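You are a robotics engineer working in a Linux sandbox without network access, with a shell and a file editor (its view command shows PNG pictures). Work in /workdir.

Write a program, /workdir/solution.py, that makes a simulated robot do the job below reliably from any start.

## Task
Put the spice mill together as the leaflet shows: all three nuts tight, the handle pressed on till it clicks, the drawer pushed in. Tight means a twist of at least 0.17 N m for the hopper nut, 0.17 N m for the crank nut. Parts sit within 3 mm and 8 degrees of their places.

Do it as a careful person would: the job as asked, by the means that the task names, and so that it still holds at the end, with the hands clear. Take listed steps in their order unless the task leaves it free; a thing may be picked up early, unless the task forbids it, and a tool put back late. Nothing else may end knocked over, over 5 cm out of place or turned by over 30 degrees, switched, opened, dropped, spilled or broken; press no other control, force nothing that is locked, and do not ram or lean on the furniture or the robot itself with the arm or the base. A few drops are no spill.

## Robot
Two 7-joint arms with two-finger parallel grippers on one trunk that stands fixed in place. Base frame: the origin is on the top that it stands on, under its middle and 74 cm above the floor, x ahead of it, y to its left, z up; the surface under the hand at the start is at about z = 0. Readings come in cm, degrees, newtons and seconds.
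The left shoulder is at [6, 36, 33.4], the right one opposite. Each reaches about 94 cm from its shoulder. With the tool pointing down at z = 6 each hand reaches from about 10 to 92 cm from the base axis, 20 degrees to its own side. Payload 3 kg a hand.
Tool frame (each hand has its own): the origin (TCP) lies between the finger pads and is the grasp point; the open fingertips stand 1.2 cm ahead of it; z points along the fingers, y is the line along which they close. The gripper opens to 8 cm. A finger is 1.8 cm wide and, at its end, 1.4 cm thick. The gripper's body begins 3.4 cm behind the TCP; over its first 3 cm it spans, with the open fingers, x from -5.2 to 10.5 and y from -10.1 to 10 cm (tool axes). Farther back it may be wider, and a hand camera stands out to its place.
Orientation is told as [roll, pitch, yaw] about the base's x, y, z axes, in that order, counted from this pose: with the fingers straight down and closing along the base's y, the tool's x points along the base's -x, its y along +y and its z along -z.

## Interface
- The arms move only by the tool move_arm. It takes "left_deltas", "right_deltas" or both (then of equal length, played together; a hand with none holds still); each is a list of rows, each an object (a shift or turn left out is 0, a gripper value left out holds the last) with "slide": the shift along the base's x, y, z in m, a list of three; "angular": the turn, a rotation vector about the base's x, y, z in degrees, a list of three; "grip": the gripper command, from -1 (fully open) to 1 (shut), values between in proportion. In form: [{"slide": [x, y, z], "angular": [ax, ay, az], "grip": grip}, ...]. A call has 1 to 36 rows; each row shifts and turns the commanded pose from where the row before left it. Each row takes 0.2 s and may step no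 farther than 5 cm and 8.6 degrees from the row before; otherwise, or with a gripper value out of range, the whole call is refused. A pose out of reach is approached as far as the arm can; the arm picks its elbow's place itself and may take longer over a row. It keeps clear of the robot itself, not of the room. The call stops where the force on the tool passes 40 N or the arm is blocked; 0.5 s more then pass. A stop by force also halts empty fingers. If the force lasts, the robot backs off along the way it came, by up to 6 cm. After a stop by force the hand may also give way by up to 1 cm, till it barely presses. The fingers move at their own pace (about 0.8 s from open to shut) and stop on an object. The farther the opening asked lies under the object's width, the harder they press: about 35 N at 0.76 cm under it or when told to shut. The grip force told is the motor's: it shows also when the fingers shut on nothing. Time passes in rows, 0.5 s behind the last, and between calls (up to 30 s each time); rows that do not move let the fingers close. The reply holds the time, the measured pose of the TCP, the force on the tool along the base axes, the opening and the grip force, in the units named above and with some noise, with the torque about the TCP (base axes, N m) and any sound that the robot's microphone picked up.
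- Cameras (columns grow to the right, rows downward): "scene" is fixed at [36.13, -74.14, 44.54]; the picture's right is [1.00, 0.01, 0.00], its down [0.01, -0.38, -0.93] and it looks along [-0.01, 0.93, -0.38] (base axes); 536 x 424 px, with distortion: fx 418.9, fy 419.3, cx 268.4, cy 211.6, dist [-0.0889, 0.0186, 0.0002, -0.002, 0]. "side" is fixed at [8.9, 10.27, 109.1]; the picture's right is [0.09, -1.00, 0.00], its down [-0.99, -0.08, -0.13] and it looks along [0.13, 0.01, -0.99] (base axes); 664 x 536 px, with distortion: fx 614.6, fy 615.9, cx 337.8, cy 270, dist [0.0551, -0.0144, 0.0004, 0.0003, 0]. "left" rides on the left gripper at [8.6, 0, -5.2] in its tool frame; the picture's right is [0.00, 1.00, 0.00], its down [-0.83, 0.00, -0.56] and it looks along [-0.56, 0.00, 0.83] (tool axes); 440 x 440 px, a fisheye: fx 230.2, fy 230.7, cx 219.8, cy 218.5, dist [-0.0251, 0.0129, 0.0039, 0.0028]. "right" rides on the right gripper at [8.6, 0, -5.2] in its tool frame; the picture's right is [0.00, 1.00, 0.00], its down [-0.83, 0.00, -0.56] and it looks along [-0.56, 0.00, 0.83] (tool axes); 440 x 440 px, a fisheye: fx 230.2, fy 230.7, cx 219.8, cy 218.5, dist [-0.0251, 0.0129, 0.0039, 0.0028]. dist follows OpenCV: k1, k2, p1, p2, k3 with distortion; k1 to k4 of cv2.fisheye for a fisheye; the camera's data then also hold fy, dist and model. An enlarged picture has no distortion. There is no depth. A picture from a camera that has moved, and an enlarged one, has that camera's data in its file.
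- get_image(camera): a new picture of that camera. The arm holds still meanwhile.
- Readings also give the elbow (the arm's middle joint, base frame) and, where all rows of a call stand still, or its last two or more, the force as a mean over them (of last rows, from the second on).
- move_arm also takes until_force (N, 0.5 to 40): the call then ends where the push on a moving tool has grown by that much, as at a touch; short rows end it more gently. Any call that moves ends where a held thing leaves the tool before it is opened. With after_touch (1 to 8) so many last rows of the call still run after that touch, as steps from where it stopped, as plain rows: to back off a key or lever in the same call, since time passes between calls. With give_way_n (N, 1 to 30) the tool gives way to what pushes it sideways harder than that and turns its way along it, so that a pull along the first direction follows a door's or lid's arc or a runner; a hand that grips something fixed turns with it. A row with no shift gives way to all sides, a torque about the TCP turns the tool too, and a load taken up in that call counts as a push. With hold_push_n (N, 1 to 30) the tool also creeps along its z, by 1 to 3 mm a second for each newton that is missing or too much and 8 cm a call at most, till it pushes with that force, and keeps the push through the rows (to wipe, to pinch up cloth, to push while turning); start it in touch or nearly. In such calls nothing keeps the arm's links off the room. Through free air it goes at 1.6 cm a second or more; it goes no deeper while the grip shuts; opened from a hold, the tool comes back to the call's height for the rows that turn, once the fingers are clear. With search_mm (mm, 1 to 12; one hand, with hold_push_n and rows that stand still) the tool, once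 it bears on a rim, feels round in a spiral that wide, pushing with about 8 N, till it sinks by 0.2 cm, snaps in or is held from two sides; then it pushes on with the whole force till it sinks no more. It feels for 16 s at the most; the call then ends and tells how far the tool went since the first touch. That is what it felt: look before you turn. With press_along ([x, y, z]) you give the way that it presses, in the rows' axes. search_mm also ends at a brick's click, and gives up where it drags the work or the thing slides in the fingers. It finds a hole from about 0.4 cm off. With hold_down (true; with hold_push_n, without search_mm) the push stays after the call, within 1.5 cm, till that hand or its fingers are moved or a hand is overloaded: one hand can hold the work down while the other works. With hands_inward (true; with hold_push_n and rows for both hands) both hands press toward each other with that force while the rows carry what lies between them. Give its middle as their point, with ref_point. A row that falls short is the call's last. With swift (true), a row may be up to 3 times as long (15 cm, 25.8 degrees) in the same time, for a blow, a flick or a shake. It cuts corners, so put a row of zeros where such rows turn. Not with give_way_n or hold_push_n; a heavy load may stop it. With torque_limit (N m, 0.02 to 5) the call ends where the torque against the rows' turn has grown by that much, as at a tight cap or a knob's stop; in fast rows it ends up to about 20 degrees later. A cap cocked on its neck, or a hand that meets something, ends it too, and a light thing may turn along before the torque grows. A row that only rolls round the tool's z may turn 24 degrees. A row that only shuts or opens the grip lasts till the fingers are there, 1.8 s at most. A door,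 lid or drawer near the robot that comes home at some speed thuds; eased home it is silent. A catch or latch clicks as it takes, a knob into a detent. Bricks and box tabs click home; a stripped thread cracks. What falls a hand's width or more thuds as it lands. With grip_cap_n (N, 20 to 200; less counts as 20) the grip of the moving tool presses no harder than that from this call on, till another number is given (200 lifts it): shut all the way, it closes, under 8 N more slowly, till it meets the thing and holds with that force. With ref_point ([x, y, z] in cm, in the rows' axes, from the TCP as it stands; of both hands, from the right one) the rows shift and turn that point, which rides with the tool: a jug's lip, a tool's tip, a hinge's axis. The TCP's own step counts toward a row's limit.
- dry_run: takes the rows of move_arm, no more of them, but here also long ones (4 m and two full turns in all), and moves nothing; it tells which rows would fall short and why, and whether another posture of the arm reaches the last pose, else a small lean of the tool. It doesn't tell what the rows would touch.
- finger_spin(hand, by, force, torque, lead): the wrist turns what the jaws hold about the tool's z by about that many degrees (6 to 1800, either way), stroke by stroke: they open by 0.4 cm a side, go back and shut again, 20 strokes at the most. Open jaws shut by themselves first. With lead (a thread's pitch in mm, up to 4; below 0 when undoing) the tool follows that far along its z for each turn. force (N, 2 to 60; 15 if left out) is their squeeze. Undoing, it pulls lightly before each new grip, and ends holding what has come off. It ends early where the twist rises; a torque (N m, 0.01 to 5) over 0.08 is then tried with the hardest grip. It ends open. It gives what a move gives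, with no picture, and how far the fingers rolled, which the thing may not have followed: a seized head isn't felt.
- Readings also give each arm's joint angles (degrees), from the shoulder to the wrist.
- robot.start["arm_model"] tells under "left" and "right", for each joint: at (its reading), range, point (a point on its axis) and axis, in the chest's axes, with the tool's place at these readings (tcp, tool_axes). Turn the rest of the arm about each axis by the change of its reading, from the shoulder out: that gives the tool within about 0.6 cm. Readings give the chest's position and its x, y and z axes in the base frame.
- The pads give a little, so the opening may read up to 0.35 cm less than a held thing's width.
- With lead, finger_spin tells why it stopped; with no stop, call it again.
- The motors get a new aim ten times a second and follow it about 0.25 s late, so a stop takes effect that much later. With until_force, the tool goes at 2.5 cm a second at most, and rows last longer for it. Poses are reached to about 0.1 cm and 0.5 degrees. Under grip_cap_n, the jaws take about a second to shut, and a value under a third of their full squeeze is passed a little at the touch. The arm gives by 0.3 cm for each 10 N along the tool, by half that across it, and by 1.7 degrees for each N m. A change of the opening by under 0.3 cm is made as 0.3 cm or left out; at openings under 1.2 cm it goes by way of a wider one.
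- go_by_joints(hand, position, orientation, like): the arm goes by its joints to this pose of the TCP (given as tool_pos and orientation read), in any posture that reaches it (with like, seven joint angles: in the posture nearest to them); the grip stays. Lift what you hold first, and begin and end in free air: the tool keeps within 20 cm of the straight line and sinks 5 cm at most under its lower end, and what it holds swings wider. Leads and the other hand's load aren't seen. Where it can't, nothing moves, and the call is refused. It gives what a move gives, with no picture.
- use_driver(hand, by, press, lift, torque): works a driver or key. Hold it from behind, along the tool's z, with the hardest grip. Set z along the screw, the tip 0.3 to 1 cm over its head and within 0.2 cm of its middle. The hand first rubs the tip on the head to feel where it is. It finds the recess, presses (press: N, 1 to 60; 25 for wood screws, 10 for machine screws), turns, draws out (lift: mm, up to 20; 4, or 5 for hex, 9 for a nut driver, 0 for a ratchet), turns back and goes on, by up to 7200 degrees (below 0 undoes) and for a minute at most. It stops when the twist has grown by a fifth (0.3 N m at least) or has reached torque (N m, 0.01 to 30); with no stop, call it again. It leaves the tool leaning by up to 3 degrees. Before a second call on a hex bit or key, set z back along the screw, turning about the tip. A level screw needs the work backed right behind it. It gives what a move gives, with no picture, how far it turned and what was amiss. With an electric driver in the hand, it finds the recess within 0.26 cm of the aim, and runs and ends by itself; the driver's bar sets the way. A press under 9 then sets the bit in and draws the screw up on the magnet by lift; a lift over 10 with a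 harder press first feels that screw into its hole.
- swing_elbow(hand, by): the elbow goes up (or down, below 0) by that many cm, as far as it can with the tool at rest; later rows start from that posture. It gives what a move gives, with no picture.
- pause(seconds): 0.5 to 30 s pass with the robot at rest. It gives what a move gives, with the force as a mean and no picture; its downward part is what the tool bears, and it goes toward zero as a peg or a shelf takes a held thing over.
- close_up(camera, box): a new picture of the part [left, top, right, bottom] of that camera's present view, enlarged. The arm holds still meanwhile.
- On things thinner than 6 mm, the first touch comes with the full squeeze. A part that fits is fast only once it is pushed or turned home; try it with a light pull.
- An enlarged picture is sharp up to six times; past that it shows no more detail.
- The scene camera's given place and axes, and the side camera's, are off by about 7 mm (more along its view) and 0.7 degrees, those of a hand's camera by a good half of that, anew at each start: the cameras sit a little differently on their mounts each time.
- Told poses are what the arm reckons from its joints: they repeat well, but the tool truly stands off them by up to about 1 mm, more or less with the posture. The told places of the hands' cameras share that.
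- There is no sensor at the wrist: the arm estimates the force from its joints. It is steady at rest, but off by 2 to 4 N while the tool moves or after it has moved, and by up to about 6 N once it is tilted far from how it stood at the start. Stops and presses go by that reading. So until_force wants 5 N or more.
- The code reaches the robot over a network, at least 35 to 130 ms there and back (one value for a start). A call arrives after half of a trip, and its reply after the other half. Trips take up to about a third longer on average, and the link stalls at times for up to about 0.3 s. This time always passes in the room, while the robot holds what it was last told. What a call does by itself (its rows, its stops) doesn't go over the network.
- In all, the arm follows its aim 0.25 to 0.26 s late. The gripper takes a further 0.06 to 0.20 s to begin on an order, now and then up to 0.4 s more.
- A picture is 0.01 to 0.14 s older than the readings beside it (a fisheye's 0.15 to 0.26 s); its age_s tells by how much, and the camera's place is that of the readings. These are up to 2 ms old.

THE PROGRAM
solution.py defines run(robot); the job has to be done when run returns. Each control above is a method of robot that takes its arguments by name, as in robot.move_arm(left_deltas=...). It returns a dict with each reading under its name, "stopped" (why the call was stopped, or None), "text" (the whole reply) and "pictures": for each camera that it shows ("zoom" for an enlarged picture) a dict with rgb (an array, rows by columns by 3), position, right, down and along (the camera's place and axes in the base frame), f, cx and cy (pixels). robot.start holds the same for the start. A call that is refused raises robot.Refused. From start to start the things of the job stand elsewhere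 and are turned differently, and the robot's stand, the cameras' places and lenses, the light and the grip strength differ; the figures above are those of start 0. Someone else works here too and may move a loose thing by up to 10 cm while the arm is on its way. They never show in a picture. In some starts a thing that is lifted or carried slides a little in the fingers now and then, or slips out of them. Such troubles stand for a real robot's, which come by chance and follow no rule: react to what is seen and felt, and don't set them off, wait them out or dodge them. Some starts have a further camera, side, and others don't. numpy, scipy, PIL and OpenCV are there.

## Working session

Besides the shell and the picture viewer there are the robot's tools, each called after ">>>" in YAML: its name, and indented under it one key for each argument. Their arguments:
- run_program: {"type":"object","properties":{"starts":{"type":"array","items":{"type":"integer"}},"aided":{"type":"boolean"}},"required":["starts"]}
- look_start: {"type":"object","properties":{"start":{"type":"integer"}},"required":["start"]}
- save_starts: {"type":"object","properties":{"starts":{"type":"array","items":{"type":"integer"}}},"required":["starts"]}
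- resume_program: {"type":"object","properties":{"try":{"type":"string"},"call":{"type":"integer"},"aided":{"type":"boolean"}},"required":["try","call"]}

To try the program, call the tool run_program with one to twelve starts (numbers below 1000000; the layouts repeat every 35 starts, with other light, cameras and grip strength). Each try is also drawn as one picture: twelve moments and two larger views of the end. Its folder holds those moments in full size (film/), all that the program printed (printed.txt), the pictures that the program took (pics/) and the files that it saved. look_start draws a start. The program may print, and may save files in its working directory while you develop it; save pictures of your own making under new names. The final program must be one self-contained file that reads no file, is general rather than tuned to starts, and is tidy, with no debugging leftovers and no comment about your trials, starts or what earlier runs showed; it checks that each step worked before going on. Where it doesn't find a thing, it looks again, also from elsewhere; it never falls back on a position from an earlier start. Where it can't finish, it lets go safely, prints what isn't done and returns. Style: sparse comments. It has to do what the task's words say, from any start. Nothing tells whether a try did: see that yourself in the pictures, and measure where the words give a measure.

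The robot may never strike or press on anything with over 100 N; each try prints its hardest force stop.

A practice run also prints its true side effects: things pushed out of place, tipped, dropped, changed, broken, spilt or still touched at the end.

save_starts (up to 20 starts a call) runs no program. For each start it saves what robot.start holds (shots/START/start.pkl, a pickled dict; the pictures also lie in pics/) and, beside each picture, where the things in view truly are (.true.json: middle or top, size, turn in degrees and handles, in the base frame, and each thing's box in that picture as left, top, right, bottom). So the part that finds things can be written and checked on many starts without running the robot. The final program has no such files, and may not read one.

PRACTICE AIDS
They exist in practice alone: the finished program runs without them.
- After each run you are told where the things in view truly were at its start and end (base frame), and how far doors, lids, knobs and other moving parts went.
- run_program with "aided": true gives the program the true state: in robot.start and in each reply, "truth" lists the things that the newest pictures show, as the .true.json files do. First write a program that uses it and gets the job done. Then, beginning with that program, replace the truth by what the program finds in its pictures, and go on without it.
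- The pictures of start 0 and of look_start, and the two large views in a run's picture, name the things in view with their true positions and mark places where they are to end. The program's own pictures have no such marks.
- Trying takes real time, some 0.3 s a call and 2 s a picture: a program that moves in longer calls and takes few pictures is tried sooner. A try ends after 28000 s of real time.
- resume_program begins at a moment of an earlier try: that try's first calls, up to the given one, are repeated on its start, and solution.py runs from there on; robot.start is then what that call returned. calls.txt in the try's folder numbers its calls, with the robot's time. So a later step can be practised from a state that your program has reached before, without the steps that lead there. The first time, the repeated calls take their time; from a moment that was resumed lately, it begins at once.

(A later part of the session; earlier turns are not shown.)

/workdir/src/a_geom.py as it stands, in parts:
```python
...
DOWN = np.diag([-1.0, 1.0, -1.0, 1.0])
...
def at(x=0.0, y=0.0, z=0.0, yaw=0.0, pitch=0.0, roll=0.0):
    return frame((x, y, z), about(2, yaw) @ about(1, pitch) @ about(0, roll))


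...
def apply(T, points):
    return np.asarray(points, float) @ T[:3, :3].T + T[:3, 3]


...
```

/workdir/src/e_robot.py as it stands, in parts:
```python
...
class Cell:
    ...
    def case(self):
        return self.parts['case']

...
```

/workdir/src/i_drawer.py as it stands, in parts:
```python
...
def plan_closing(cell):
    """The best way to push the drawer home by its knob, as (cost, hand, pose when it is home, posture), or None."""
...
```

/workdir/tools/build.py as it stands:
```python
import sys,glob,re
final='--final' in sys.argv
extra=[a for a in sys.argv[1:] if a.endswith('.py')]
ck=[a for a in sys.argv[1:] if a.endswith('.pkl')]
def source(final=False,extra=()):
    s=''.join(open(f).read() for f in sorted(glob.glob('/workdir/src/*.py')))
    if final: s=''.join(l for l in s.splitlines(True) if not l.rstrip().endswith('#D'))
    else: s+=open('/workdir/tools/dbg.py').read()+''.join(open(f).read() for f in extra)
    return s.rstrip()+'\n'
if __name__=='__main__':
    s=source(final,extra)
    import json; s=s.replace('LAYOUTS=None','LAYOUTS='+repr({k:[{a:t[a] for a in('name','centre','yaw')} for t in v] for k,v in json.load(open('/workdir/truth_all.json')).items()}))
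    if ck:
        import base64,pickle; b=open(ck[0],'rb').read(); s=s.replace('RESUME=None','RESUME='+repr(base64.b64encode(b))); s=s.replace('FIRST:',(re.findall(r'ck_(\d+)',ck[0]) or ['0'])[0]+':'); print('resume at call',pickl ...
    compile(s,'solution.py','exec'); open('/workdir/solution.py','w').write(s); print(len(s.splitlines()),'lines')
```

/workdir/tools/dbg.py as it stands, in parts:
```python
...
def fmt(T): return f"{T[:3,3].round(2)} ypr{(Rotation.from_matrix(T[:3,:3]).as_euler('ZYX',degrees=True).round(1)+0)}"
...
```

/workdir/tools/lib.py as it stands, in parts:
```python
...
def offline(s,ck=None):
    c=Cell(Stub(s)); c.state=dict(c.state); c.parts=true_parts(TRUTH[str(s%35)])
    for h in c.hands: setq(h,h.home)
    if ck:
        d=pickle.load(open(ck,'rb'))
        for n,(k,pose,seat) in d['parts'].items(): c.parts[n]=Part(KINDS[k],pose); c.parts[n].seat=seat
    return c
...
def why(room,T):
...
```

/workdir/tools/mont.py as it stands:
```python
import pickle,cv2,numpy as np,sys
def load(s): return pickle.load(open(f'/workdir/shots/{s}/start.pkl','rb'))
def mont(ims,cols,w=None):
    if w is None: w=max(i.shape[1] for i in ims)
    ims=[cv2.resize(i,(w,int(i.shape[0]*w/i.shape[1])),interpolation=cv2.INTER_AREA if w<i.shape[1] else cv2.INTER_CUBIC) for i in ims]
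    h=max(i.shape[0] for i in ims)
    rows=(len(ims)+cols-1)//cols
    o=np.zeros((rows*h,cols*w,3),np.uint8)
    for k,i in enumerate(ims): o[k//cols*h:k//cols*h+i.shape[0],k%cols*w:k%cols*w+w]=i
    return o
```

```bash
cd /workdir; cat src/i_drawer.py
```

```text
# ---------------------------------------------------------------- the drawer

DRAWER_SEAT, DRAWER_OUT, DRAWER_HALF = at(0, FRONT, SILL), 10.2, 5.0


def drawer_fitting(cell):
    way = [(0, -DRAWER_OUT, 3), (0, -DRAWER_OUT, 0.15), (0, -DRAWER_HALF, 0.15)]
    return Fitting(cell.case, [DRAWER_SEAT], (-30, -15, 0, 15, 30, 45), way)


def pressing(point, way, R):
    """The tool's pose with these axes at which the shut fingers, going this way, meet a face at this point."""
    spheres = finger_spheres(0)
    tips = spheres[spheres[:, 2] > -1]
    reach = ((tips[:, :3] - 0.6 * Z) @ R.T @ way + tips[:, 3]).max()
    return frame(point - reach * way - 0.6 * R[:, 2], R)


def plan_closing(cell):
    """The best way to push the drawer home by its knob, as (cost, hand, pose when it is home, posture), or None."""
    case, plans = cell.case.pose, []
    way, knob = case[:3, 1], apply(case @ DRAWER_SEAT, (0, -2.85, 1.92))
    for hand in cell.hands:
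        room = hand.room(0, (cell.parts['drawer'],), alone=True)
        for yaw, tilt, lean in itertools.product((90, 270, 0, 180), (15, 30, 45, 60), (0, -30, 30)):
            T = pressing(knob, way, (case @ at(pitch=lean) @ at(roll=tilt) @ at(yaw=yaw) @ DOWN)[:3, :3])
            start = shifted(T, -(DRAWER_HALF + 1.5) * way)
            plan = room.follow([shifted(start, 4 * Z), start, shifted(T, 0.2 * way)])
            if plan:
                plans.append((plan[0] + abs(lean) / 100 + (yaw % 180 == 0) * 0.3, hand, T, plan[1][0]))
    return min(plans, key=best, default=None)


def start_drawer(cell, part):
    """Slides the drawer half way in."""
    fitting = drawer_fitting(cell)
    move = fetch(cell, part, fitting)
    hand, way = move.hand, cell.case.pose[:3, 1]
    home = shifted(line_up(move, cell.case, fitting.way[1]), 0.15 * Z)
    started = peck_in(hand, shifted(home, (2 - DRAWER_OUT) * way), way, cell.case.pose[:3, 0], 0.4)
    T = shifted(started, (DRAWER_OUT - 2 - DRAWER_HALF) * way)
    hand.touch(T, 0.3, 8)
    log('slid', (hand.pose - T)[:3, 3].round(2), brief(cell.state, hand.name))  #D
    out = DRAWER_HALF + (T - hand.pose)[:3, 3] @ way
    if out > DRAWER_HALF + 0.6:
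        raise Failed('the drawer does not go in')
    part.seat = at(y=-out) @ DRAWER_SEAT
    let_go(hand, cell.case.pose @ part.seat, move.width + 1.2, retreat(hand.pose))
    tlog(cell, part)  #D


def fit_drawer(cell, part):
    if part.seat is None:
        start_drawer(cell, part)
    plan = plan_closing(cell)
    if not plan:
        raise Failed('no way to push the drawer')
    _, hand, T, q = plan
    way = cell.case.pose[:3, 1]
    start = shifted(T, -(DRAWER_HALF + 1.5) * way)
    park(hand.other)
    hand.grip(0)
    hand.travel(q, shifted(start, 4 * Z))
    hand.line(start, 1.0)
    hand.touch(shifted(T, 0.6 * way), 0.2, 10)
    log('closed', (hand.pose - T)[:3, 3] @ way, brief(cell.state, hand.name), fmt(inv(cell.case.pose) @ T @ DOWN))  #D
    part.seat = DRAWER_SEAT
    part.pose = cell.case.pose @ part.seat
    hand.way_out.append(start)
    hand.back_out()
    hand.grip(8)
    sight(hand, cell.case)
    out = offset_along(hand, part, -way, DRAWER_HALF + 1)
    tlog(cell, part)  #D
    if out > 0.2:
        raise Failed('the drawer is not home')


# ---------------------------------------------------------------- making room round the case

def has_room(cell, pose):
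    """Whether the mill can be built and its drawer put in with the case at this pose."""
    if not 25 < pose[0, 3] < 46 or min(norm((pose[:3, 3] - hand.arm.shoulder)[:2]) for hand in cell.hands) < 27:
        return False
    lane = np.concatenate([apply(pose @ at(y=-out) @ DRAWER_SEAT, DRAWER.mesh.points) for out in (3, 7, DRAWER_OUT)])
    if gap(cell.stand + cell.parts['holder'].blocks + cell.parts['leaflet'].blocks, lane) < 3:
        return False
    parts = cell.parts
    cell.parts = {'case': Part(MILL, pose), 'drawer': Part(DRAWER), 'holder': parts['holder'], 'leaflet': parts['leaflet']}
    try:
        fitting = drawer_fitting(cell)
        plans = [hand.room(DRAWER.spread(width), alone=True).follow(way_in(fitting, DRAWER_SEAT, grasp))
                 for hand in cell.hands for grasp, width in grasps(DRAWER, fitting.pitches)]
        return sum(plan[0] < 2.5 for plan in plans if plan) >= 2 and bool(plan_closing(cell))
    finally:
        cell.parts = parts


def swept(route):
    outline = np.concatenate([lifted(oblong(9.5, 6.6), 0.5), lifted(oblong(8.7, 5.5), CASE_TOP)])
    outline = np.linspace(outline, outline[[1, 2, 3, 0, 5, 6, 7, 4]], 12).reshape(-1, 3)
    return np.concatenate([apply(blend(A, B, s), outline) for A, B in zip(route, route[1:])
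                           for s in np.linspace(0, 1, int(norm((A - B)[:3, 3]) / 1.5) + 2)])


def plan_room(cell):
    """The easiest route for the case to a place with room, and the loose parts that lie in its way."""
    start, plans = cell.case.pose, []
    loose = [part for part in cell.loose if part.kind is not SPINDLE]
    fixed = [cell.stand, cell.parts['holder'].blocks, cell.parts['leaflet'].blocks]
    things = fixed + [part.blocks for part in loose]
    now = np.array([gap(blocks, swept([start, start])) for blocks in things])
    for shift in grid(26, 2):
        goal = shifted(start, shift)
        if 26 < goal[0, 3] < 45:
            crowded = [gap(blocks, swept([goal, goal])) for blocks in things] < np.minimum(now - 0.3, 4)
            for via in ([], [shifted(start, shift * X)], [shifted(start, shift * Y)]) if not crowded[:3].any() else ():
                route = [start, *via, goal]
                points = swept(route)
                hit = crowded | ([gap(blocks, points) for blocks in things] < np.minimum(now - 0.3, 1.8))
                if not hit[:3].any():
                    length = np.abs(shift).sum() + 1 if via else norm(shift)
                    plans.append((length + 10 * hit.sum(), route, list(itertools.compress(loose, hit[3:]))))
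    suits = {}
    for _, route, in_way in sorted(plans, key=best):
        goal = route[-1]
        key = tuple(goal[:2, 3].round(1))
        if key not in suits:
            suits[key] = all(has_room(cell, shifted(goal, error)) for error in (0 * X, X, -X, Y, -Y))
        if suits[key] and plan_drag(cell, route):
            return route, in_way
    raise Failed('there is no place with room for the mill')


def plan_drag(cell, route):
    """A hand, its pose on the case and its first posture for drawing the case along this route, or None."""
    plans = []
    for hand, yaw in itertools.product(cell.hands, range(30, 360, 60)):
        hook = at(z=CASE_TOP - 0.15, yaw=yaw) @ DOWN
        poses = [pose @ hook for pose in route]
        plan = hand.room(1.3, (cell.case,), alone=True).follow([back(poses[0], 6), *poses, back(poses[-1], 6)])
        if plan:
            plans.append((plan[0], hand, hook, plan[1][0]))
    return min(plans, key=best, default=None)


def drag_case(cell, route):
    """Draws the bare case along by two fingers in its pocket, lifting them where they begin to wedge it down."""
    _, hand, hook, q = plan_drag(cell, route)
    park(hand.other)
    hand.grip(0)
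    hand.travel(q, back(cell.case.pose @ hook, 6))
    sight(hand, cell.case)
    T = cell.case.pose @ hook
    hand.line(back(T, 2.5))
    if hand.touch(T, 0.4, 10) and norm((hand.pose - T)[:3, 3]) > 0.5:
        raise Failed('the fingers do not go into the pocket')
    hand.settle(T)
    hand.grip(1.3)
    hand.way_out = []
    for pose in route[1:]:
        for _ in range(int(norm((pose @ hook - hand.pose)[:2, 3]) * 2) + 4):
            left = (pose @ hook - hand.pose)[:3, 3] * (1, 1, 0)
            if norm(left) < 0.3:
                break
            rise = np.clip(0.025 * (hand.read('force')[2] + 3), -0.1, 0.4) - max(0, (hand.pose - T)[2, 3] - 0.5)
            hand.play([{'slide': list((unit(left) * min(norm(left), 1) + rise * Z) / 300)}] * 3)
            log('drag', brief(cell.state, hand.name))  #D
    cell.place(cell.case, shifted(cell.case.pose, (hand.pose - T)[:3, 3] * (1, 1, 0)))
    hand.grip(0)
    hand.play([{'slide': [0, 0, 0.01]}] * 6)
    sight(hand, cell.case, 1.5)


def make_room(cell, case):
    for _ in range(10):
        if has_room(cell, case.pose):
            return
        route, in_way = plan_room(cell)
        log('room', [T[:2, 3].round().tolist() for T in route], [part.kind.name for part in in_way])  #D
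        if not in_way:
            drag_case(cell, route)
            continue
        reserved = [block(blend(A, B, s) @ at(z=5), (9.5, 6.6, 5)) for A, B in zip(route, route[1:]) for s in (0.3, 0.6, 1)]
        if not any(put_aside(cell, part, reserved) for part in in_way):
            raise Failed(f'the {in_way[0].kind.name} cannot be put aside')
    raise Failed('there is no room round the case')
```

```bash
cd /workdir; cat src/j_find.py; cat tools/lg.sh; cat tools/dbg.py
```

```text
# ---------------------------------------------------------------- finding things

WORKTOP, SURE = slab(39, 76, -1, 1, x=33), 0.5
LOOKOUTS = [(42, 18), (42, 46), (30, 2), (52, 34), (26, 56)]


def blurred(image, sigma):
    return cv2.GaussianBlur(image.astype(np.float32), (0, 0), sigma)


def grown(mask, by):
    return cv2.dilate(mask.astype(np.uint8), np.ones((2 * by + 1,) * 2, np.uint8)) > 0


def likeness(colour, tint):
    """Which of these colours suit the tint; glare may pale it."""
    cast, hue, full = colour[..., :2], unit(np.array(tint[:2])), norm(np.array(tint[:2]))
    depth = np.clip(cast @ hue, min(0.5 * full, 0.2), 1.6 * full)
    off = norm(cast - depth[..., None] * hue)
    return (off < (0.06 + 0.15 * depth if full else 0.13)) & (colour[..., 2] < tint.bright)


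class Outlook:
    """A hand's wide picture of the table, with the pixels that no known thing covers and their colours."""

    def __init__(self, hand, view, known):
        self.hand, self.view, self.eye = hand, view, view.pose[:3, 3]
        self.free = self.uncovered(known)
        light = np.log(blurred(view.rgb, 0.7) + 8)
        shade, cast = light.mean(2), -np.diff(light, axis=2)
        self.detail = np.abs(shade - blurred(shade, 2))
        grey = self.free & (norm(cast) < 0.3) & (blurred(self.detail, 2) < 0.025)
        values = np.dstack([cast, shade])
        usual = np.median(values[grey], 0) if grey.any() else np.zeros(3)
        bare = (grey & (norm(cast - usual[:2]) < 0.17))[..., None]
        self.colour = values - (blurred(values * bare, 12) + 0.02 * usual) / (blurred(bare, 12)[..., None] + 0.02)

    def ground(self, uv, z=0.0):
        rays = self.view.rays(uv)
        return self.eye + rays * (z - self.eye[2]) / np.minimum(rays[..., 2:], -0.1)

    def uncovered(self, known):
        hand, cell = self.hand, self.hand.cell
        uv = np.stack(np.meshgrid(*(np.arange(2, n, 5.0) for n in self.view.size)), -1)
        ground = self.ground(uv)
        free = self.view.inside(uv) & (norm(ground - self.eye) < 1.9 * self.eye[2]) & (block_distance(WORKTOP, ground) < 0)
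        points = ground[free]
        rays = np.linspace(points, self.eye, 40)
        hidden = np.min([block_distance(blk, rays) for blk in cell.stand], (0, 1)) < 0.3
        for blk in (blk for part in known for blk in part.blocks):
            hidden |= block_distance(blk, rays[:int((blk[0][2, 3] + blk[1][2]) * 40 / self.eye[2]) + 9]).min(0) < 0.1
        centres, radii = hand.other.arm.spheres(hand.other.q, hand.other.riders())
        hidden |= (norm(np.cross(unit(points - self.eye)[:, None], centres[0] - self.eye)) < radii).any(1)
        for mesh, T in hand.screens:
            hidden |= mesh.hides(apply(inv(T), self.eye), apply(inv(T), points))
        free[free] = ~hidden
        return ~grown(~free.repeat(5, 0).repeat(5, 1), 2)

    def shape(self, mesh, pose):
        mask = np.zeros(self.free.shape, np.uint8)
        for corners in self.view.project(apply(pose, mesh.triangles)).round().astype(np.int32):
            cv2.fillConvexPoly(mask, corners, 1)
        return mask > 0

    def spots(self, kind):
        """Places on the table with a blob of this kind's colour and about its size."""
        like = likeness(self.colour, kind.tint) & self.free
        like = like * np.minimum(self.detail / 0.04, 1) ** 2 if kind.tint is STEEL else like
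        sigma = 0.4 * kind.radius * self.view.focal[0] / self.eye[2]
        xx, xy, yy = (cv2.Sobel(blurred(like, sigma), cv2.CV_32F, 2 - k, k) * sigma ** 2 / 4 for k in range(3))
        strength = -(xx + yy) / 2 - 0.8 * np.hypot((xx - yy) / 2, xy)
        peak = (strength > 0.012) & (strength == cv2.dilate(strength, np.ones((int(3 * sigma) | 1,) * 2, np.uint8)))
        uv = np.argwhere(peak & self.free)[np.argsort(-strength[peak & self.free])[:10], ::-1]
        return self.ground(uv, min(kind.middle[2], 0.55 * kind.radius))

    def suits(self, kind, pose):
        """Whether a part at this pose is mostly in view, has its kind's colour and stands on the grey table."""
        shape = self.shape(kind.mesh, pose)
        around = grown(shape, 10) & ~grown(shape, 3) & self.free
        if not around.any() or self.view.inside(self.view.project(apply(pose, kind.mesh.points))).mean() < 0.85:
            DBG['shares'] = 0, 0, 0  #D
            return False
        like, grey = likeness(self.colour[shape], kind.tint), likeness(self.colour[around], STEEL)
        DBG['shares'] = self.free[shape].mean(), like.mean(), grey.mean()  #D
        return self.free[shape].mean() > 0.55 and like.mean() > kind.tint.share and grey.mean() > 0.75


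def match(view, part, spot, reach, screens):
    """The pose near this spot in which the part best suits the picture, as (score, pose)."""
    kind, rests = part.kind, part.rests
    step, found, results = max(reach / 9, 0.15), [], [(0.0, None)]
    for rest in rests:
        period = 360 if abs(rest[2, 2]) < 0.9 else kind.period or 1
        yaws = np.linspace(0, period, int(np.radians(period) * kind.radius / step / 2.5) + 1, endpoint=False)
        for sector in np.array_split(yaws, max(period // 90, 1)):
            poses = [at(*spot[:2], 0, yaw) @ rest for yaw in sector]
            found += [(score, T, rest) for score, T in search(view, part.mesh, poses, grid(reach, step), step, screens)]
    for _, T, rest in sorted(found, key=best)[-4:]:
        score, T = refine([view], part.mesh, T, (0.4, 0.4, 0, 0, 0, 8), 1.5 * step, screens, pivot=kind.middle)
        results.append((score - 0.06 * (rest is not rests[0]), T))
    return max(results, key=best)


def locate(outlook, part):
    """Tries the likeliest places for the part in enlarged pictures; returns its pose, or None."""
    hand, kind = outlook.hand, part.kind
    spots = [*outlook.spots(kind), *([] if part.pose is None else [part.middle])]
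    guesses = [match(outlook.view, part, spot, 0.5 * kind.radius + 0.6, hand.screens) for spot in spots]
    guesses = [guess for guess in guesses if guess[0] > 0.35 and outlook.suits(kind, guess[1])]
    for first, pose in sorted(guesses, key=best, reverse=True)[:3]:
        view = hand.zoom(apply(pose, part.mesh.points), 1.5)
        score, pose = match(view, part, apply(pose, kind.middle), 1.3, hand.screens)
        dbg_found(outlook, part, view, first, score, pose)  #D
        if score > SURE - 0.1 * (kind is CASE) and outlook.suits(kind, pose):
            return pose


def locate_leaflet(outlook, part):
    view, screens = outlook.view, outlook.hand.screens
    poses = [at(x, y, 0, yaw) for x in (44, 52, 60) for y in range(-48, 49, 8) for yaw in range(-105, -74, 3)]
    poses = [T for T in poses if view.inside(view.project(apply(T, part.kind.mesh.points))).mean() > 0.7]
    found = search(view, part.kind.mesh, poses, grid(5.8, 0.5), 0.5, screens, 4) if poses else []
    fits = [refine([view], part.kind.mesh, T, (1, 1, 0.3, 0.5, 0.5, 3), 1.0, screens) for _, T in found]
    score, pose = max(fits, key=best, default=(0, None))
    dbg_found(outlook, part, view, score, score, pose)  #D
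    return at(*pose[:2, 3], 0, yaw_of(pose)) if score > SURE + 0.08 else None


def locate_spindle(outlook, part):
    """The spindle stands in its holder, or else it lies on the table."""
    hand, holder = outlook.hand, outlook.hand.cell.parts['holder']
    if holder.pose is not None and norm((holder.middle - outlook.eye)[:2]) < 0.8 * outlook.eye[2]:
        standing = Part(SPINDLE, holder.pose @ IN_HOLDER)
        if outlook.view.inside(outlook.view.project(standing.points)).all():
            view, screens = hand.zoom(standing.points), hand.screens + [(HOLDER.mesh, holder.pose)]
            score, pose = refine([view], SPINDLE.mesh, standing.pose, (0.2, 0.2, 0, 0, 0, 10), 0.3, screens)
            dbg_found(outlook, part, view, score, score, pose)  #D
            if score > 0.4:
                return pose
    return locate(outlook, part) if part.tumbled else None


def scan(hand, wanted):
    """Looks for the wanted parts from where the hand stands, and takes those it finds off the list.

    A part that was taken for a piece of a bigger one goes back on the list.
    """
    cell, view = hand.cell, hand.picture()
    dbg('wide', view, tool=hand.pose, w=hand.width, hand=hand.name, qs=[g.q for g in cell.hands])  #D
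    for part in [part for part in cell.parts.values() if part in wanted]:
        known = [other for other in cell.known if (other if other.seat is None else cell.case) not in wanted]
        lesser = [other for other in known if cell.unseen and other.kind.radius < part.kind.radius and other.kind is not HOLDER]
        outlook = Outlook(hand, view, [other for other in known if other not in lesser])
        pose = {LEAFLET: locate_leaflet, SPINDLE: locate_spindle}.get(part.kind, locate)(outlook, part)
        if pose is not None:
            if part.kind is CASE and part.pose is not None and pose[:3, 0] @ part.pose[:3, 0] < 0:
                pose = pose @ at(yaw=180)
            cell.place(part, pose)
            wanted.remove(part)
            wanted += [other for other in lesser if gap(part.blocks, other.middle[None]) < 0.8]


def find(cell, wanted, lookouts):
    """Goes from one lookout (point, distance, slant) to the next till the wanted parts are found."""
    wanted = list(wanted)
    for point, distance, slant in lookouts:
        if wanted:
            with contextlib.suppress(Failed):
                scan(look_at(cell, point, distance, slant, (0, 30, -30, 60, -60)), wanted)
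    if wanted:
        raise Failed('not found: ' + ', '.join(part.kind.name for part in wanted))


def all_lookouts(near):
    points = [np.array((x, side * y, 0)) for side in ((1, -1) if near[1] > 0 else (-1, 1)) for x, y in LOOKOUTS]
    return [(point, 44, 20) for point in points] + [(point + (-5, 7, 0), 36, 28) for point in points[::-1]]


def face_front(cell):
    """Tells the case's front from its back by the dark opening for the drawer."""
    case = cell.case
    x, z = np.meshgrid(np.arange(-8, 8.1, 0.25), np.arange(1.8, 4, 0.25))
    face = np.stack([x, 0 * x + FRONT, z], -1)
    for pose in sorted((case.pose, case.pose @ at(yaw=180)), key=lambda T: -T[0, 1]):
        with contextlib.suppress(Failed):
            hand = look_at(cell, apply(pose, (0, FRONT, 3)), 36, 32, yaw_of(pose) + np.array([90, 70, 110, 50, 130]))
            sight(hand, case)
            view = hand.zoom(apply(pose, face).reshape(-1, 3))
            red = np.log(sample(view.rgb[..., 0].astype(np.float32), view.project(apply(pose, face))) + 8)
            contrast = np.median(red[np.abs(x) < 3.5]) - np.median(red[np.abs(x) > 5])
            log('front', round(contrast, 2))  #D
            dbg('front', view)  #D
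            return cell.place(case, case.pose @ at(yaw=180 * ((contrast < -0.4) != (pose[:3, 0] @ case.pose[:3, 0] > 0))))
    raise Failed("the case's front is not seen")


def survey(cell):
    """Finds all things, keeping above what is not yet seen."""
    kinds = (LEAFLET, CASE, HOPPER, DRAWER, HOLDER, SPINDLE, NUT, NUT, COLLAR, CAP, RING, HANDLE, CRANK)
    for kind in kinds:
        cell.parts[kind.name + ' 2' * (kind.name in cell.parts)] = Part(kind)
    leaflet, case, *others = cell.parts.values()
    cell.unseen = [slab(100, 100, 0, 12), slab(30, 100, 0, 27, x=76)]
    for hand in cell.hands:
        hand.grip(8)
    find(cell, [leaflet], [((62, y, 8), distance, 52) for distance in (50, 42) for y in (10, -14, 30, -32)])
    cell.unseen.pop()
    find(cell, [case], all_lookouts(Y))
    for hand in cell.hands:
        calibrate(hand)
    face_front(cell)
    find(cell, others, all_lookouts(-Y))
    cell.unseen.pop()
    dbg_survey(cell)  #D


def find_again(cell):
    """Looks anew for the case and for the part that was last handled, unless a hand or the mill has it."""
    part = cell.suspect or cell.case
    part.tumbled = part.kind is not CASE
    for thing in dict.fromkeys([cell.case, cell.parts['holder'] if part.kind is SPINDLE else part, part]):
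        if thing.seat is not None or thing not in cell.known:
            continue
        if thing.pose[2, 3] > 5 and gap(cell.case.blocks, thing.points) < 9:
            with contextlib.suppress(Failed):
                sight(look_at(cell, thing.middle, 22, 30, range(0, 360, 30)), thing)
                continue
        point = thing.middle * (1, 1, 0)
        nearby = [(point + offset, 36, 20) for offset in (6 * X, 12 * Y, -12 * Y, -6 * X)]
        with contextlib.suppress(Failed):
            find(cell, [thing], nearby + all_lookouts(point))
#!/bin/bash
# usage: lg.sh run_dir [from-step-regex]  : compact log
grep -v -e '] stroke' -e CHECKPOINT -e 'changed by as much' -e '] aligned' -e 'inspect.* 0\.[6-9]' -e 'sight.* 0\.[6-9][0-9]* \[' $1/log.txt | sed -n "/${2:-.}/,\$p" | sed 's/  */ /g; s/ M\[[^]]*\]//; s/\[ /[/g' | cut -c1-${3:-190}

# ---- debugging (not in the final build)
import pickle, time, warnings
warnings.filterwarnings('ignore',message='Gimbal')
np.set_printoptions(suppress=True,linewidth=200)
DBG=dict(n=0,cell=None,save=True)
def fmt(T): return f"{T[:3,3].round(2)} ypr{(Rotation.from_matrix(T[:3,:3]).as_euler('ZYX',degrees=True).round(1)+0)}"
def log(*a):
    c=DBG['cell']; print(f"[{c.state['time_s'] if c else 0:.0f}s #{getattr(c,'ncalls',0)}]",*a,file=open('log.txt','a'))
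def overlay(v,items,screens=(),scale=1.0):
    g=np.clip(np.log(.5)/np.log(np.clip(np.median(v.rgb)/255,.05,.9)),.55,1.2)
    im=cv2.resize((255*(v.rgb[:,:,::-1]/255.)**g).astype(np.uint8),None,fx=scale,fy=scale,interpolation=cv2.INTER_CUBIC)
    for (mesh,T),col in zip(items,itertools.cycle([(255,255,0),(255,0,255),(0,255,0)])):
        p,_=traced(v,mesh,T,screens,130)
        for u in (v.project(apply(T,p))+.5)*scale-.5: cv2.circle(im,tuple((u*16).round().astype(int)),12,col,-1,cv2.LINE_AA,4)
    return im
def dbg(name,v,items=(),screens=(),**more):
    if not DBG['save']: return
    DBG['n']+=1; name=f"d{DBG['n']:03d}_{name.replace(' ','_')}"
    cv2.imwrite(name+'.png',overlay(v,items,screens))
    d=dict(rgb=v.rgb,told=v.told,mount=v.mount,focal=v.focal,centre=v.centre,lens=v.lens,dist=v.dist,poses=[T for _,T in items],**more)
    pickle.dump(d,open(name+'.pkl','wb'))
def mkview(d,mount=None):
    T=d['told']; return View(dict(rgb=d['rgb'],position=T[:3,3],right=T[:3,0],down=T[:3,1],along=T[:3,2],f=d['focal'][0],fy=d['focal'][1],cx=d['centre'][0],cy=d['centre'][1],model=d.get('lens'),dist=d.get('dist')),d.get('mount',np.eye(4)) if mount is None else mount)
def brief(r,h):
    t=[l for l in r['text'].splitlines() if not l.startswith(('left_','right_','chest','time_s','stops so far')) and 'joints allow' not in l]
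    return f"pos{r[h+'_tool_pos']} o{r[h+'_orientation']} F{r[h+'_force']} M{r[h+'_moment']} w{r[h+'_width']} g{r[h+'_grip_force']}"
TRUE={'spice mill case':(CASE,at()),'mill hopper':(HOPPER,at()),'burr spindle':(SPINDLE,at(z=.8)),'spindle holder':(HOLDER,at()),'burr ring':(RING,at()),'spindle collar':(COLLAR,at()),'hopper nut':(NUT,at()),'crank nut':(CAP,at()),'crank handle':(HANDLE,at(-1.75,0,1.4,pitch=94)),'mill crank':(CRANK,at(-3.58)),'mill drawer':(DRAWER,at(0,-3.25)),'mill leaflet':(LEAFLET,at(0,-9.6))}
def true_parts(things):
    P={}
    for t in things:
        k,o=TRUE[t['name']]; n=k.name if k.name not in P else k.name+' 2'
        P[n]=Part(k,at(*t['centre'][:2],0,t['yaw'])@o)
    if 'holder' not in P and 'spindle' in P: P['holder']=Part(HOLDER,P['spindle'].pose@at(z=-.8))
    return P
def dbg_call(cell,control,arguments,reply):
    DBG['cell']=cell; cell.ncalls=getattr(cell,'ncalls',0)+1
    if 'left_tool_pos' in reply:
        t=[l for l in reply['text'].splitlines() if not l.startswith(('left_','right_','chest','time_s','stops so far')) and 'joints allow' not in l]
        if t: log(control,'says',t)
    true_things(cell)
    if 'truth' in reply: DBG['truth']=reply['truth']['things'] if isinstance(reply['truth'],dict) else reply['truth']; moved(cell,DBG['truth'])
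def watch(c):
    if 'truth' in DBG and DBG.get('watch',True): c.call('get_image',camera='scene')
def moved(c,things):
    for t in things:
        k=TRUE.get(t['name'],(0,))[0]; ps=[p for p in c.parts.values() if p.kind is k and p.pose is not None]
        if not ps or any(h.held in ps for h in c.hands) or (t['centre'][2]>5.5 and k not in(SPINDLE,LEAFLET)) or any(p.seat is not None for p in ps if k is not NUT): continue
        d=min(norm((p.middle if k is not LEAFLET else apply(p.pose,(0,9.6,13.3)))[:2]-t['centre'][:2]) for p in ps); key=(t['name'],round(d/3))
        if d>1.6 and key not in DBG.setdefault('seen',set()):
            DBG['seen'].add(key); log('MOVED',t['name'],round(d,1),t['centre'],t['yaw'],t['tilt'],[h.pose[:3,3].round().tolist() for h in c.hands])
def tlog(c,*parts):
    """true places in the case frame (aided runs)"""
    if 'truth' not in DBG: return
    c.call('get_image',camera='scene'); th=DBG['truth']
    cs=[t for t in th if t['name']=='spice mill case']
    for t in th:
        if any(TRUE.get(t['name'],(0,))[0] is p.kind and norm(p.middle-t['centre'])<6 for p in parts):
            C=at(*cs[0]['centre'][:2],0,cs[0]['yaw']) if cs else c.case.pose
            log('  TRUE',t['name'],'rel',apply(inv(C),t['centre']).round(2),'yaw',round(wrap(t['yaw']-yaw_of(C))),'tilt',t['tilt'],t['foot_top_z'])
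KINDS={k.name:k for k in (CASE,HOLDER,SPINDLE,RING,HOPPER,NUT,COLLAR,CRANK,CAP,HANDLE,DRAWER,LEAFLET)}
def checkpoint(c,name):
    if not DBG['save']: return
    c.call('pause',seconds=.5); c.model=getattr(c,'model',None) or {k:c.robot.start[k] for k in('arm_model','chest position')}
    d=dict(model=c.model,lenses={n:dict(rgb=np.zeros((2,2,3),np.uint8),size=v.size,told=v.told,focal=v.focal,centre=v.centre,lens=v.lens,dist=v.dist) for n,v in c.lenses.items()},
           parts={n:(p.kind.name,p.pose,p.seat) for n,p in c.parts.items()},ncalls=c.ncalls,
           hands=[(h.mount,h.home,next((n for n,p in c.parts.items() if p is h.held),None),h.grasp,h.span) for h in c.hands])
    pickle.dump(d,open(f'ck_{name}.pkl','wb')); log('CHECKPOINT',name)
def make_cell(robot):
    if RESUME is None:
        c=Cell(robot); c.model={k:robot.start[k] for k in('arm_model','chest position')}; return c
    import base64; d=pickle.loads(base64.b64decode(RESUME))
    robot.start.update(d['model']); robot.start['pictures']={}
    c=Cell(robot); c.model=d['model']; c.ncalls=d['ncalls']
    for n,l in d['lenses'].items(): c.lenses[n]=mkview(l); c.lenses[n].size=l['size']
    for n,(k,pose,seat) in d['parts'].items(): c.parts[n]=Part(KINDS[k],pose); c.parts[n].seat=seat
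    if c.parts['hopper'].seat is not None: c.case.mesh=MILL.mesh
    for p in c.parts.values():
        if p.kind in(NUT,CAP) and p.seat is not None: p.to_turn=0
    for h,(h.mount,h.home,held,h.grasp,h.span) in zip(c.hands,d['hands']): h.held=c.parts.get(held)
    return c
def layout_truth(robot):
    th=robot.start['truth']; th=th['things'] if isinstance(th,dict) else th
    def d(L): return sum(min(norm(np.array(t['centre'])-u['centre']) for u in L if u['name']==t['name']) for t in th if t['name'] in TRUE and 'holder' not in t['name'])
    k=min(LAYOUTS,key=lambda k:d(LAYOUTS[k])); log('layout',k,round(d(LAYOUTS[k]),1)); return LAYOUTS[k]
LAYOUTS=None
RESUME=None
def true_things(c):
    if not hasattr(c,'things'):
        c.things=layout_truth(c.robot) if 'truth' in c.robot.start and LAYOUTS else []
    return c.things
def dbg_found(o,part,view,first,score,pose):
    if pose is None: return
    c=o.hand.cell; k=part.kind; ok=o.suits(k,pose) if k not in(LEAFLET,) else None
    ps=[p for p in true_parts(true_things(c)).values() if p.kind is k]; err=''
    if ps:
        p=min(ps,key=lambda p:norm(p.middle-apply(pose,k.middle))); d=norm(p.middle-apply(pose,k.middle))
        a=abs(wrap(yaw_of(pose)-yaw_of(p.pose),k.period)) if k.period else angle_between(pose[:3,2],p.pose[:3,2])
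        err=f"{'RIGHT' if d<1.5 else 'FALSE'} off {d:.1f} turned {a:.0f}"
    log('found',k.name,round(first,2),round(score,2),ok,np.round(DBG.get('shares',0),2),err,pose[:2,3].round())
    dbg('far '+k.name,view,[(k.mesh,pose)],o.hand.screens,kind=k.name,tool=o.hand.pose,w=o.hand.width,err=err,score=score)
def dbg_survey(c):
    c.model={k:c.robot.start[k] for k in('arm_model','chest position')}
    T=true_parts(true_things(c)); out=[]
    for n,p in c.parts.items():
        ts=[t for t in T.values() if t.kind is p.kind]
        if not ts: continue
        t=min(ts,key=lambda t:norm(t.middle-p.middle)); k=p.kind; d=norm(t.middle-p.middle)
        a=abs(wrap(yaw_of(t.pose)-yaw_of(p.pose),k.period)) if k.period else angle_between(t.pose[:3,2],p.pose[:3,2])
        if d>.4 or a>5: out.append(f'{n} {d:.1f} {a:.0f}')
    log('SURVEY',out); checkpoint(c,'cal')
def dbg_held(part):
    ts=[t for t in DBG.get('truth',()) if TRUE.get(t['name'],(0,))[0] is part.kind]
    if not ts: return ''
    t=min(ts,key=lambda t:norm(part.middle-t['centre']))
    return f"err {norm(part.middle-t['centre']):.1f} tilt {t['tilt']}/{angle_between(part.pose[:3,2],Z):.0f}"
```

```bash
cd /workdir; tools/lg.sh runs/043_start0 'STEP drawer' 260 | grep -v 'showing\|found case\|twists' | head -70
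```

```text
[1108s #871] STEP drawer pushed in
[1108s #871] shift drawer right 1.0 [39.65 -12.36 2.65] ypr[-179.4 0. 0. ] [44.36 -39.16 0. ] ypr[-150. 0. 0.]
[1123s #876] sight drawer 0.56 [37.04 -8.31 -0. ] ypr[-89.4 0. 0. ] moved [-0.08 -0.27 -0. ] ypr[0. 0. 0.]
[1128s #880] gripped pos[39.37, -12.3, 2.67] o[0.2, 0.0, -179.5] F[0.9, 0.7, -0.3] w0.36 g35.1
[1130s #883] inspect drawer 0.56 change [0.14 -0.11 -0.12] ypr[0. 0. 0.] err 0.2 tilt 0/0
[1132s #886] inspect drawer 0.59 change [-0.02 0. -0.11] ypr[0. 0. 0.] err 0.2 tilt 0/0
[1137s #888] put pos[41.95, -43.08, 2.67] o[0.0, 0.1, 119.7] F[-0.7, 0.2, 0.7] w0.36 g34.8
[1140s #890] fit plan drawer right 0.78 1.74 [0. -2.45 2.27] ypr[90. 0. 0.]
[1151s #898] gripped pos[43.13, -37.2, 2.24] o[-0.1, -0.2, -60.4] F[0.3, 0.8, 0.5] w1.65 g35.0
[1154s #901] inspect drawer 0.55 change [-0.09 -0.06 -0. ] ypr[0. 0. 0.] err 0.1 tilt 0/0
[1171s #914] inspect drawer 0.56 change [-0.09 0.05 -0.2 ] ypr[-0.6 2.7 -0.3] err 0.2 tilt 1/3
[1174s #918] inspect drawer 0.59 change [0.05 -0. 0.1 ] ypr[0. 0. 0.] err 0.1 tilt 2/0
[1183s #927] pecked 0 0 [-1.08 -0.09 -0.02] pos[16.8, 10.24, 3.24] o[-0.8, -2.9, 0.9] F[-0.3, 0.4, -1.1] w1.65 g35.0
[1186s #930] pecked 0.22 0.0 [-1.04 -0.23 -0.03] pos[16.84, 10.1, 3.23] o[-0.2, -2.8, 0.4] F[-0.6, 0.3, -1.2] w1.65 g35.1
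[1191s #935] pecked 0.11 0.19 [-1.03 -0.11 -0.15] pos[16.85, 10.22, 3.11] o[-0.2, -3.2, 0.4] F[0.9, 0.4, -0.4] w1.65 g34.9
[1197s #940] pecked -0.11 0.19 [0.15 0.07 -0.19] pos[18.03, 10.4, 3.07] o[-0.7, -3.0, 0.5] F[-0.4, 2.2, -0.8] w1.65 g34.7
[1200s #941] slid [0.05 -0.03 0.04] pos[21.12, 10.51, 3.11] o[-0.6, -3.0, 0.4] F[0.6, -0.2, 0.7] w1.65 g35.2
[1202s #944] TRUE mill drawer rel [-0.06 -7.4 2.9 ] yaw -2 tilt 2 [0.8, 5.1]
[1213s #951] move_arm says ['stopped in row 4 (right hand): the force on the tool passed its limit at 40 N (the readings are from after the stop); the commanded pose is now the measured one']
[1213s #951] closed -5.996034041837084 pos[18.41, 10.58, 3.3] o[38.5, 37.8, -152.5] F[0.9, 0.8, -0.6] w0.0 g0.1 [-0.21 -9.75 3.29] ypr[-63.4 37.8 39.2]
[1218s #957] offset drawer 0.64 [-0.12 -5.09 -0.01] ypr[-1.2 0.1 0.9]
[1218s #958] TRUE mill drawer rel [-0.06 -7.4 2.9 ] yaw -2 tilt 2 [0.8, 5.1]
[1218s #958] FAILED the drawer is not home
[1249s #976] move_arm says ['stopped in row 23 (right hand): the force on the tool passed its limit at 40 N (the readings are from after the stop); the commanded pose is now the measured one']
[1249s #976] closed -2.303657870452101 pos[22.1, 10.7, 3.34] o[38.7, 37.6, -151.4] F[1.7, 1.3, -0.6] w1.01 g0.1 [-0.21 -9.75 3.29] ypr[-63.4 37.8 39.2]
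[1254s #982] offset drawer 0.58 [0.01 -1.96 0. ] ypr[0.2 -0.1 -0.6]
[1254s #983] TRUE mill drawer rel [-0.05 -4.3 2.9 ] yaw 0 tilt 0 [1.0, 4.9]
[1254s #983] FAILED the drawer is not home
[1281s #1001] closed -5.253867584731252 pos[19.17, 10.57, 3.35] o[38.9, 38.1, -151.7] F[3.7, -0.8, 2.3] w0.0 g27.4 [-0.21 -9.75 3.29] ypr[-63.4 37.8 39.2]
[1285s #1007] offset drawer 0.59 [0.01 -2.04 -0. ] ypr[0.2 0.2 0.4]
[1285s #1008] TRUE mill drawer rel [-0.05 -4.3 2.9 ] yaw 0 tilt 0 [1.0, 4.9]
[1285s #1008] FAILED the drawer is not home
[1311s #1026] move_arm says ['stopped in row 4 (right hand): the force on the tool passed its limit at 40 N (the readings are from after the stop); the commanded pose is now the measured one']
[1311s #1026] closed -6.147843593785774 pos[18.24, 10.56, 3.3] o[38.3, 37.8, -151.9] F[3.2, 1.7, -0.3] w0.0 g0.1 [-0.21 -9.75 3.29] ypr[-63.4 37.8 39.2]
[1315s #1032] offset drawer 0.59 [0. -1.96 0. ] ypr[0.2 -0.2 -0.6]
[1315s #1033] TRUE mill drawer rel [-0.05 -4.3 2.9 ] yaw 0 tilt 0 [1.0, 4.9]
[1315s #1033] FAILED the drawer is not home
[1340s #1050] move_arm says ['stopped in row 4 (right hand): the force on the tool passed its limit at 40 N (the readings are from after the stop); the commanded pose is now the measured one']
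[1340s #1050] FAILED the right hand did not get there: stopped in row 4 (right hand): the force on the tool passed its limit at 40 N (the readings are from after the stop); the commanded pose is now the measured one
[1366s #1069] move_arm says ['stopped in row 6 (right hand): the force on the tool passed its limit at 40 N (the readings are from after the stop); the commanded pose is now the measured one']
[1366s #1069] closed -5.803422617937979 pos[18.61, 10.62, 3.31] o[38.5, 37.5, -151.5] F[2.1, 0.4, -0.5] w0.0 g0.2 [-0.21 -9.75 3.29] ypr[-63.4 37.8 39.2]
[1370s #1075] offset drawer 0.6 [-0.01 -1.93 0. ] ypr[0.3 -0.2 -0.5]
[1370s #1076] TRUE mill drawer rel [-0.05 -4.3 2.9 ] yaw 0 tilt 0 [1.0, 4.9]
[1370s #1076] FAILED the drawer is not home
[1398s #1094] closed -3.4144058954846135 pos[20.99, 10.58, 3.34] o[38.8, 37.8, -152.2] F[3.4, 1.3, 0.8] w0.0 g25.9 [-0.21 -9.75 3.29] ypr[-63.4 37.8 39.2]
[1403s #1100] offset drawer 0.57 [-0. -1.95 0. ] ypr[0.3 -0.1 -0.6]
[1403s #1101] TRUE mill drawer rel [-0.05 -4.3 2.9 ] yaw 0 tilt 0 [1.0, 4.9]
[1403s #1101] FAILED the drawer is not home
[1427s #1118] move_arm says ['stopped in row 5 (right hand): the force on the tool passed its limit at 40 N (the readings are from after the stop); the commanded pose is now the measured one']
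[1427s #1118] FAILED the right hand did not get there: stopped in row 5 (right hand): the force on the tool passed its limit at 40 N (the readings are from after the stop); the commanded pose is now the measured one
[1453s #1137] closed -6.326635084614944 pos[18.08, 10.54, 3.32] o[38.7, 37.8, -152.0] F[3.0, -1.4, 3.0] w0.0 g0.1 [-0.21 -9.75 3.29] ypr[-63.4 37.8 39.2]
[1457s #1143] offset drawer 0.57 [-0. -1.95 -0. ] ypr[0.3 -0.2 -0.6]
[1457s #1144] TRUE mill drawer rel [-0.05 -4.3 2.9 ] yaw 0 tilt 0 [1.0, 4.9]
[1457s #1144] FAILED the drawer is not home
```

```bash
cd /workdir; ls runs/043_start0 | head -20; ls runs/043_start0/film; sed -n '945,980p' runs/043_start0/calls.txt | cut -c1-260; cat tools/lib.py
```

```text
calls.txt
ck_1.pkl
ck_10.pkl
ck_11.pkl
ck_12.pkl
ck_2.pkl
ck_3.pkl
ck_4.pkl
ck_5.pkl
ck_6.pkl
ck_7.pkl
ck_8.pkl
ck_9.pkl
ck_cal.pkl
d001_wide.pkl
d001_wide.png
d002_far_leaflet.pkl
d002_far_leaflet.png
d003_wide.pkl
d003_wide.png
00_0s.png
01_660s.png
02_950s.png
03_1163s.png
04_1254s.png
05_1302s.png
06_1338s.png
07_1381s.png
08_1403s.png
09_1425s.png
10_1444s.png
11_1466s.png
945 1204.0 s move_arm
946 1207.6 s go_by_joints
947 1208.5 s go_by_joints
948 1210.3 s go_by_joints
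949 1210.3 s get_image
950 1211.9 s move_arm
951 1213.2 s move_arm
952 1213.9 s move_arm
953 1215.1 s move_arm
954 1216.6 s move_arm
955 1217.7 s pause
956 1217.7 s close_up
957 1217.9 s close_up
958 1218.2 s get_image
959 1219.1 s move_arm
960 1219.8 s move_arm
961 1222.9 s go_by_joints
962 1224.6 s go_by_joints
963 1227.6 s go_by_joints
964 1227.6 s get_image
965 1230.0 s go_by_joints
966 1230.1 s get_image
967 1230.1 s get_image
968 1231.7 s close_up
969 1235.7 s go_by_joints
970 1235.7 s get_image
971 1237.2 s move_arm
972 1241.0 s go_by_joints
973 1242.7 s go_by_joints
974 1242.7 s get_image
975 1244.0 s move_arm
976 1249.1 s move_arm
977 1250.3 s move_arm
978 1251.4 s move_arm
979 1252.9 s move_arm
980 1254.0 s pause
import sys,glob,pickle,json,os
sys.path.insert(0,'/workdir/tools')
import build
exec(compile(build.source(False),'src','exec'))
from mont import mont
TRUTH=json.load(open('/workdir/truth_all.json'))
def loadd(pat): return [pickle.load(open(f,'rb')) for f in sorted(glob.glob(pat))]
def show(ims,cols=4,w=440,name='m'): cv2.imwrite(f'/workdir/v/{name}.png',mont([cv2.resize(i,(w,w*i.shape[0]//i.shape[1])) for i in ims],cols,w))
class Stub:
    class Refused(Exception): pass
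    def __init__(self,s): self.start=pickle.load(open(f'/workdir/shots/{s%35}/start.pkl','rb'))
def offline(s,ck=None):
    c=Cell(Stub(s)); c.state=dict(c.state); c.parts=true_parts(TRUTH[str(s%35)])
    for h in c.hands: setq(h,h.home)
    if ck:
        d=pickle.load(open(ck,'rb'))
        for n,(k,pose,seat) in d['parts'].items(): c.parts[n]=Part(KINDS[k],pose); c.parts[n].seat=seat
    return c
def setq(h,q):
    T=h.arm.tool(q); s=h.cell.state; s[h.name+'_joint angles']=list(q); s[h.name+'_tool_pos']=list(T[:3,3])
    s[h.name+'_orientation']=list(Rotation.from_matrix((T@DOWN)[:3,:3]).as_euler('xyz',degrees=True))
def why(room,T):
    qs=room.arm.postures(T,6.)
    if not len(qs): return 'noIK'
    g=room.clearance(qs); q=qs[g.argmax()]
    if g.max()>0: return f'ok{g.max():.1f}'
    c,r=room.arm.spheres(q,room.extra); c=c[0]; owner=np.r_[OWNER,[7]*len(room.extra)]; out=[]
    for i,b in enumerate(room.blocks):
        d=block_distance(b,c)-r-np.where(owner<6,1.5,0); k=d.argmin()
        if d[k]<0: out.append(f'blk{b[1].round(1)}:link{owner[k]}#{k}:{d[k]:.1f}')
    for b in room.stand:
        d=np.where(owner>=3,block_distance(b,c)-r-.3,9); k=d.argmin()
        if d[k]<0: out.append(f'stand{b[1].round(1)}:link{owner[k]}:{d[k]:.1f}')
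    return f'{g.max():.1f} '+' '.join(out)
SEATS={'spindle':at(z=5.47),'burr ring':at(z=6.95),'hopper':at(z=8.6),'hopper nut':at(7.2,0,9.1),'hopper nut 2':at(-7.2,0,9.1),'collar':at(z=13.1),'crank':at(z=14.35),'crank nut':at(z=15.15),'handle':at(7.2,0,15.1)}
def built(s,n=9):
    c=offline(s)
    for k in list(SEATS)[:n]: c.parts[k].seat=SEATS[k]
    c.place(c.case,c.case.pose); return c
def short(room,T):
    w=why(room,T).split(' ',1)
    if len(w)==1 or not w[1]: return w[0]
    items=[x for x in w[1].replace('blk','\nblk').replace('stand','\nstand').split('\n') if x]
    return min(items,key=lambda x:float(x.split(':')[-1])).strip()
def wide_views(runs=('031_start20','031_start21','032_start21','035_start2'),starts=range(35)):
    """(label, layout, view, screens, joint angles)"""
    for s in starts:
        c=Cell(Stub(s))
        for h in c.hands: yield f's{s}{h.name[0]}',s,c.lenses[h.name],h.screens,h.name,[g.q for g in c.hands]
    for r in runs:
        for f in sorted(glob.glob(f'/workdir/runs/{r}/d*_wide.pkl')):
            d=pickle.load(open(f,'rb')); s=int(f.split('/')[-2].split('start')[1])%35
            yield f.split('/')[-2]+os.path.basename(f)[:4],s,mkview(d),[(gripper_mesh(d['w']),d['tool'])],d['hand'],d['qs']
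def silhouette(v,mesh,T):
    m=np.zeros(v.rgb.shape[:2],np.uint8)
    for t in (v.project(apply(T,mesh.triangles))*16).round().astype(np.int32): cv2.fillConvexPoly(m,t,1,cv2.LINE_8,4)
    return m
```

View /workdir/runs/043_start0/film/09_1425s.png

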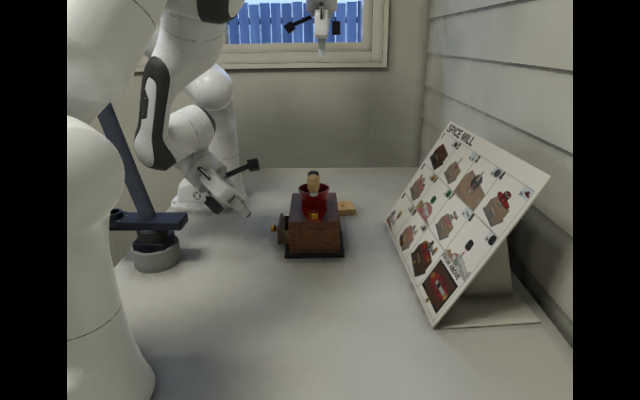

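```bash
cd /workdir/tools; cat > t_a.py <<'E'
from lib import *
c=offline(0,'/workdir/runs/043_start0/ck_12.pkl')
h=c.hands[1]
print(fmt(c.case.pose))
for pos,o in (([18.41, 10.58, 3.3],[38.5, 37.8, -152.5]),([22.1, 10.7, 3.34],[38.7, 37.6, -151.4])):
    T=at(*pos,o[2],o[1],o[0])@DOWN
    room=h.room(0,(c.parts['drawer'],),alone=True)
    print(T.round(2), why(room,T))
    for p in [(0,10,-3.4),(0,-10,-3.4),(2,10,-3.4),(2,-10,-3.4),(-2,10,-3.4),(-2,-10,-3.4),(-5.2,0,-4.5),(10.5,0,-6.4),(-2,-10,-6.4),(-2,10,-6.4)]: print(p,apply(T,p).round(1))
p=plan_closing(c); print(p[0],p[1].name,fmt(p[2]@DOWN),p[3])
E
OMP_NUM_THREADS=1 python3 t_a.py
```

```text
[34.12 10.76 -0.01] ypr[-88.2   0.    0. ]
[[ 0.7   0.02  0.71 18.41]
 [ 0.36 -0.87 -0.33 10.58]
 [ 0.61  0.49 -0.62  3.3 ]
 [ 0.    0.    0.    1.  ]] ok0.1
(0, 10, -3.4) [16.2  3.  10.3]
(0, -10, -3.4) [15.8 20.4  0.5]
(2, 10, -3.4) [17.6  3.7 11.5]
(2, -10, -3.4) [17.2 21.1  1.7]
(-2, 10, -3.4) [14.8  2.3  9.1]
(-2, -10, -3.4) [14.4 19.7 -0.7]
(-5.2, 0, -4.5) [11.6 10.2  2.9]
(10.5, 0, -6.4) [21.2 16.5 13.7]
(-2, -10, -6.4) [12.2 20.7  1.1]
(-2, 10, -6.4) [12.7  3.3 11. ]
[[ 0.7   0.04  0.72 22.1 ]
 [ 0.38 -0.87 -0.32 10.7 ]
 [ 0.61  0.5  -0.62  3.34]
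 [ 0.    0.    0.    1.  ]] ok0.2
(0, 10, -3.4) [20.   3.1 10.4]
(0, -10, -3.4) [19.3 20.5  0.5]
(2, 10, -3.4) [21.4  3.9 11.6]
(2, -10, -3.4) [20.7 21.2  1.7]
(-2, 10, -3.4) [18.7  2.4  9.2]
(-2, -10, -3.4) [17.9 19.7 -0.7]
(-5.2, 0, -4.5) [15.3 10.2  2.9]
(10.5, 0, -6.4) [24.8 16.7 13.7]
(-2, -10, -6.4) [15.7 20.7  1.1]
(-2, 10, -6.4) [16.5  3.3 11. ]
3.032025406913882 right [24.37 10.68  3.28] ypr[-151.7   37.8   39.2] [ 55.36438546  37.05986788  36.92000089 121.14187134 -66.59752597  82.16011367 -58.        ]
```

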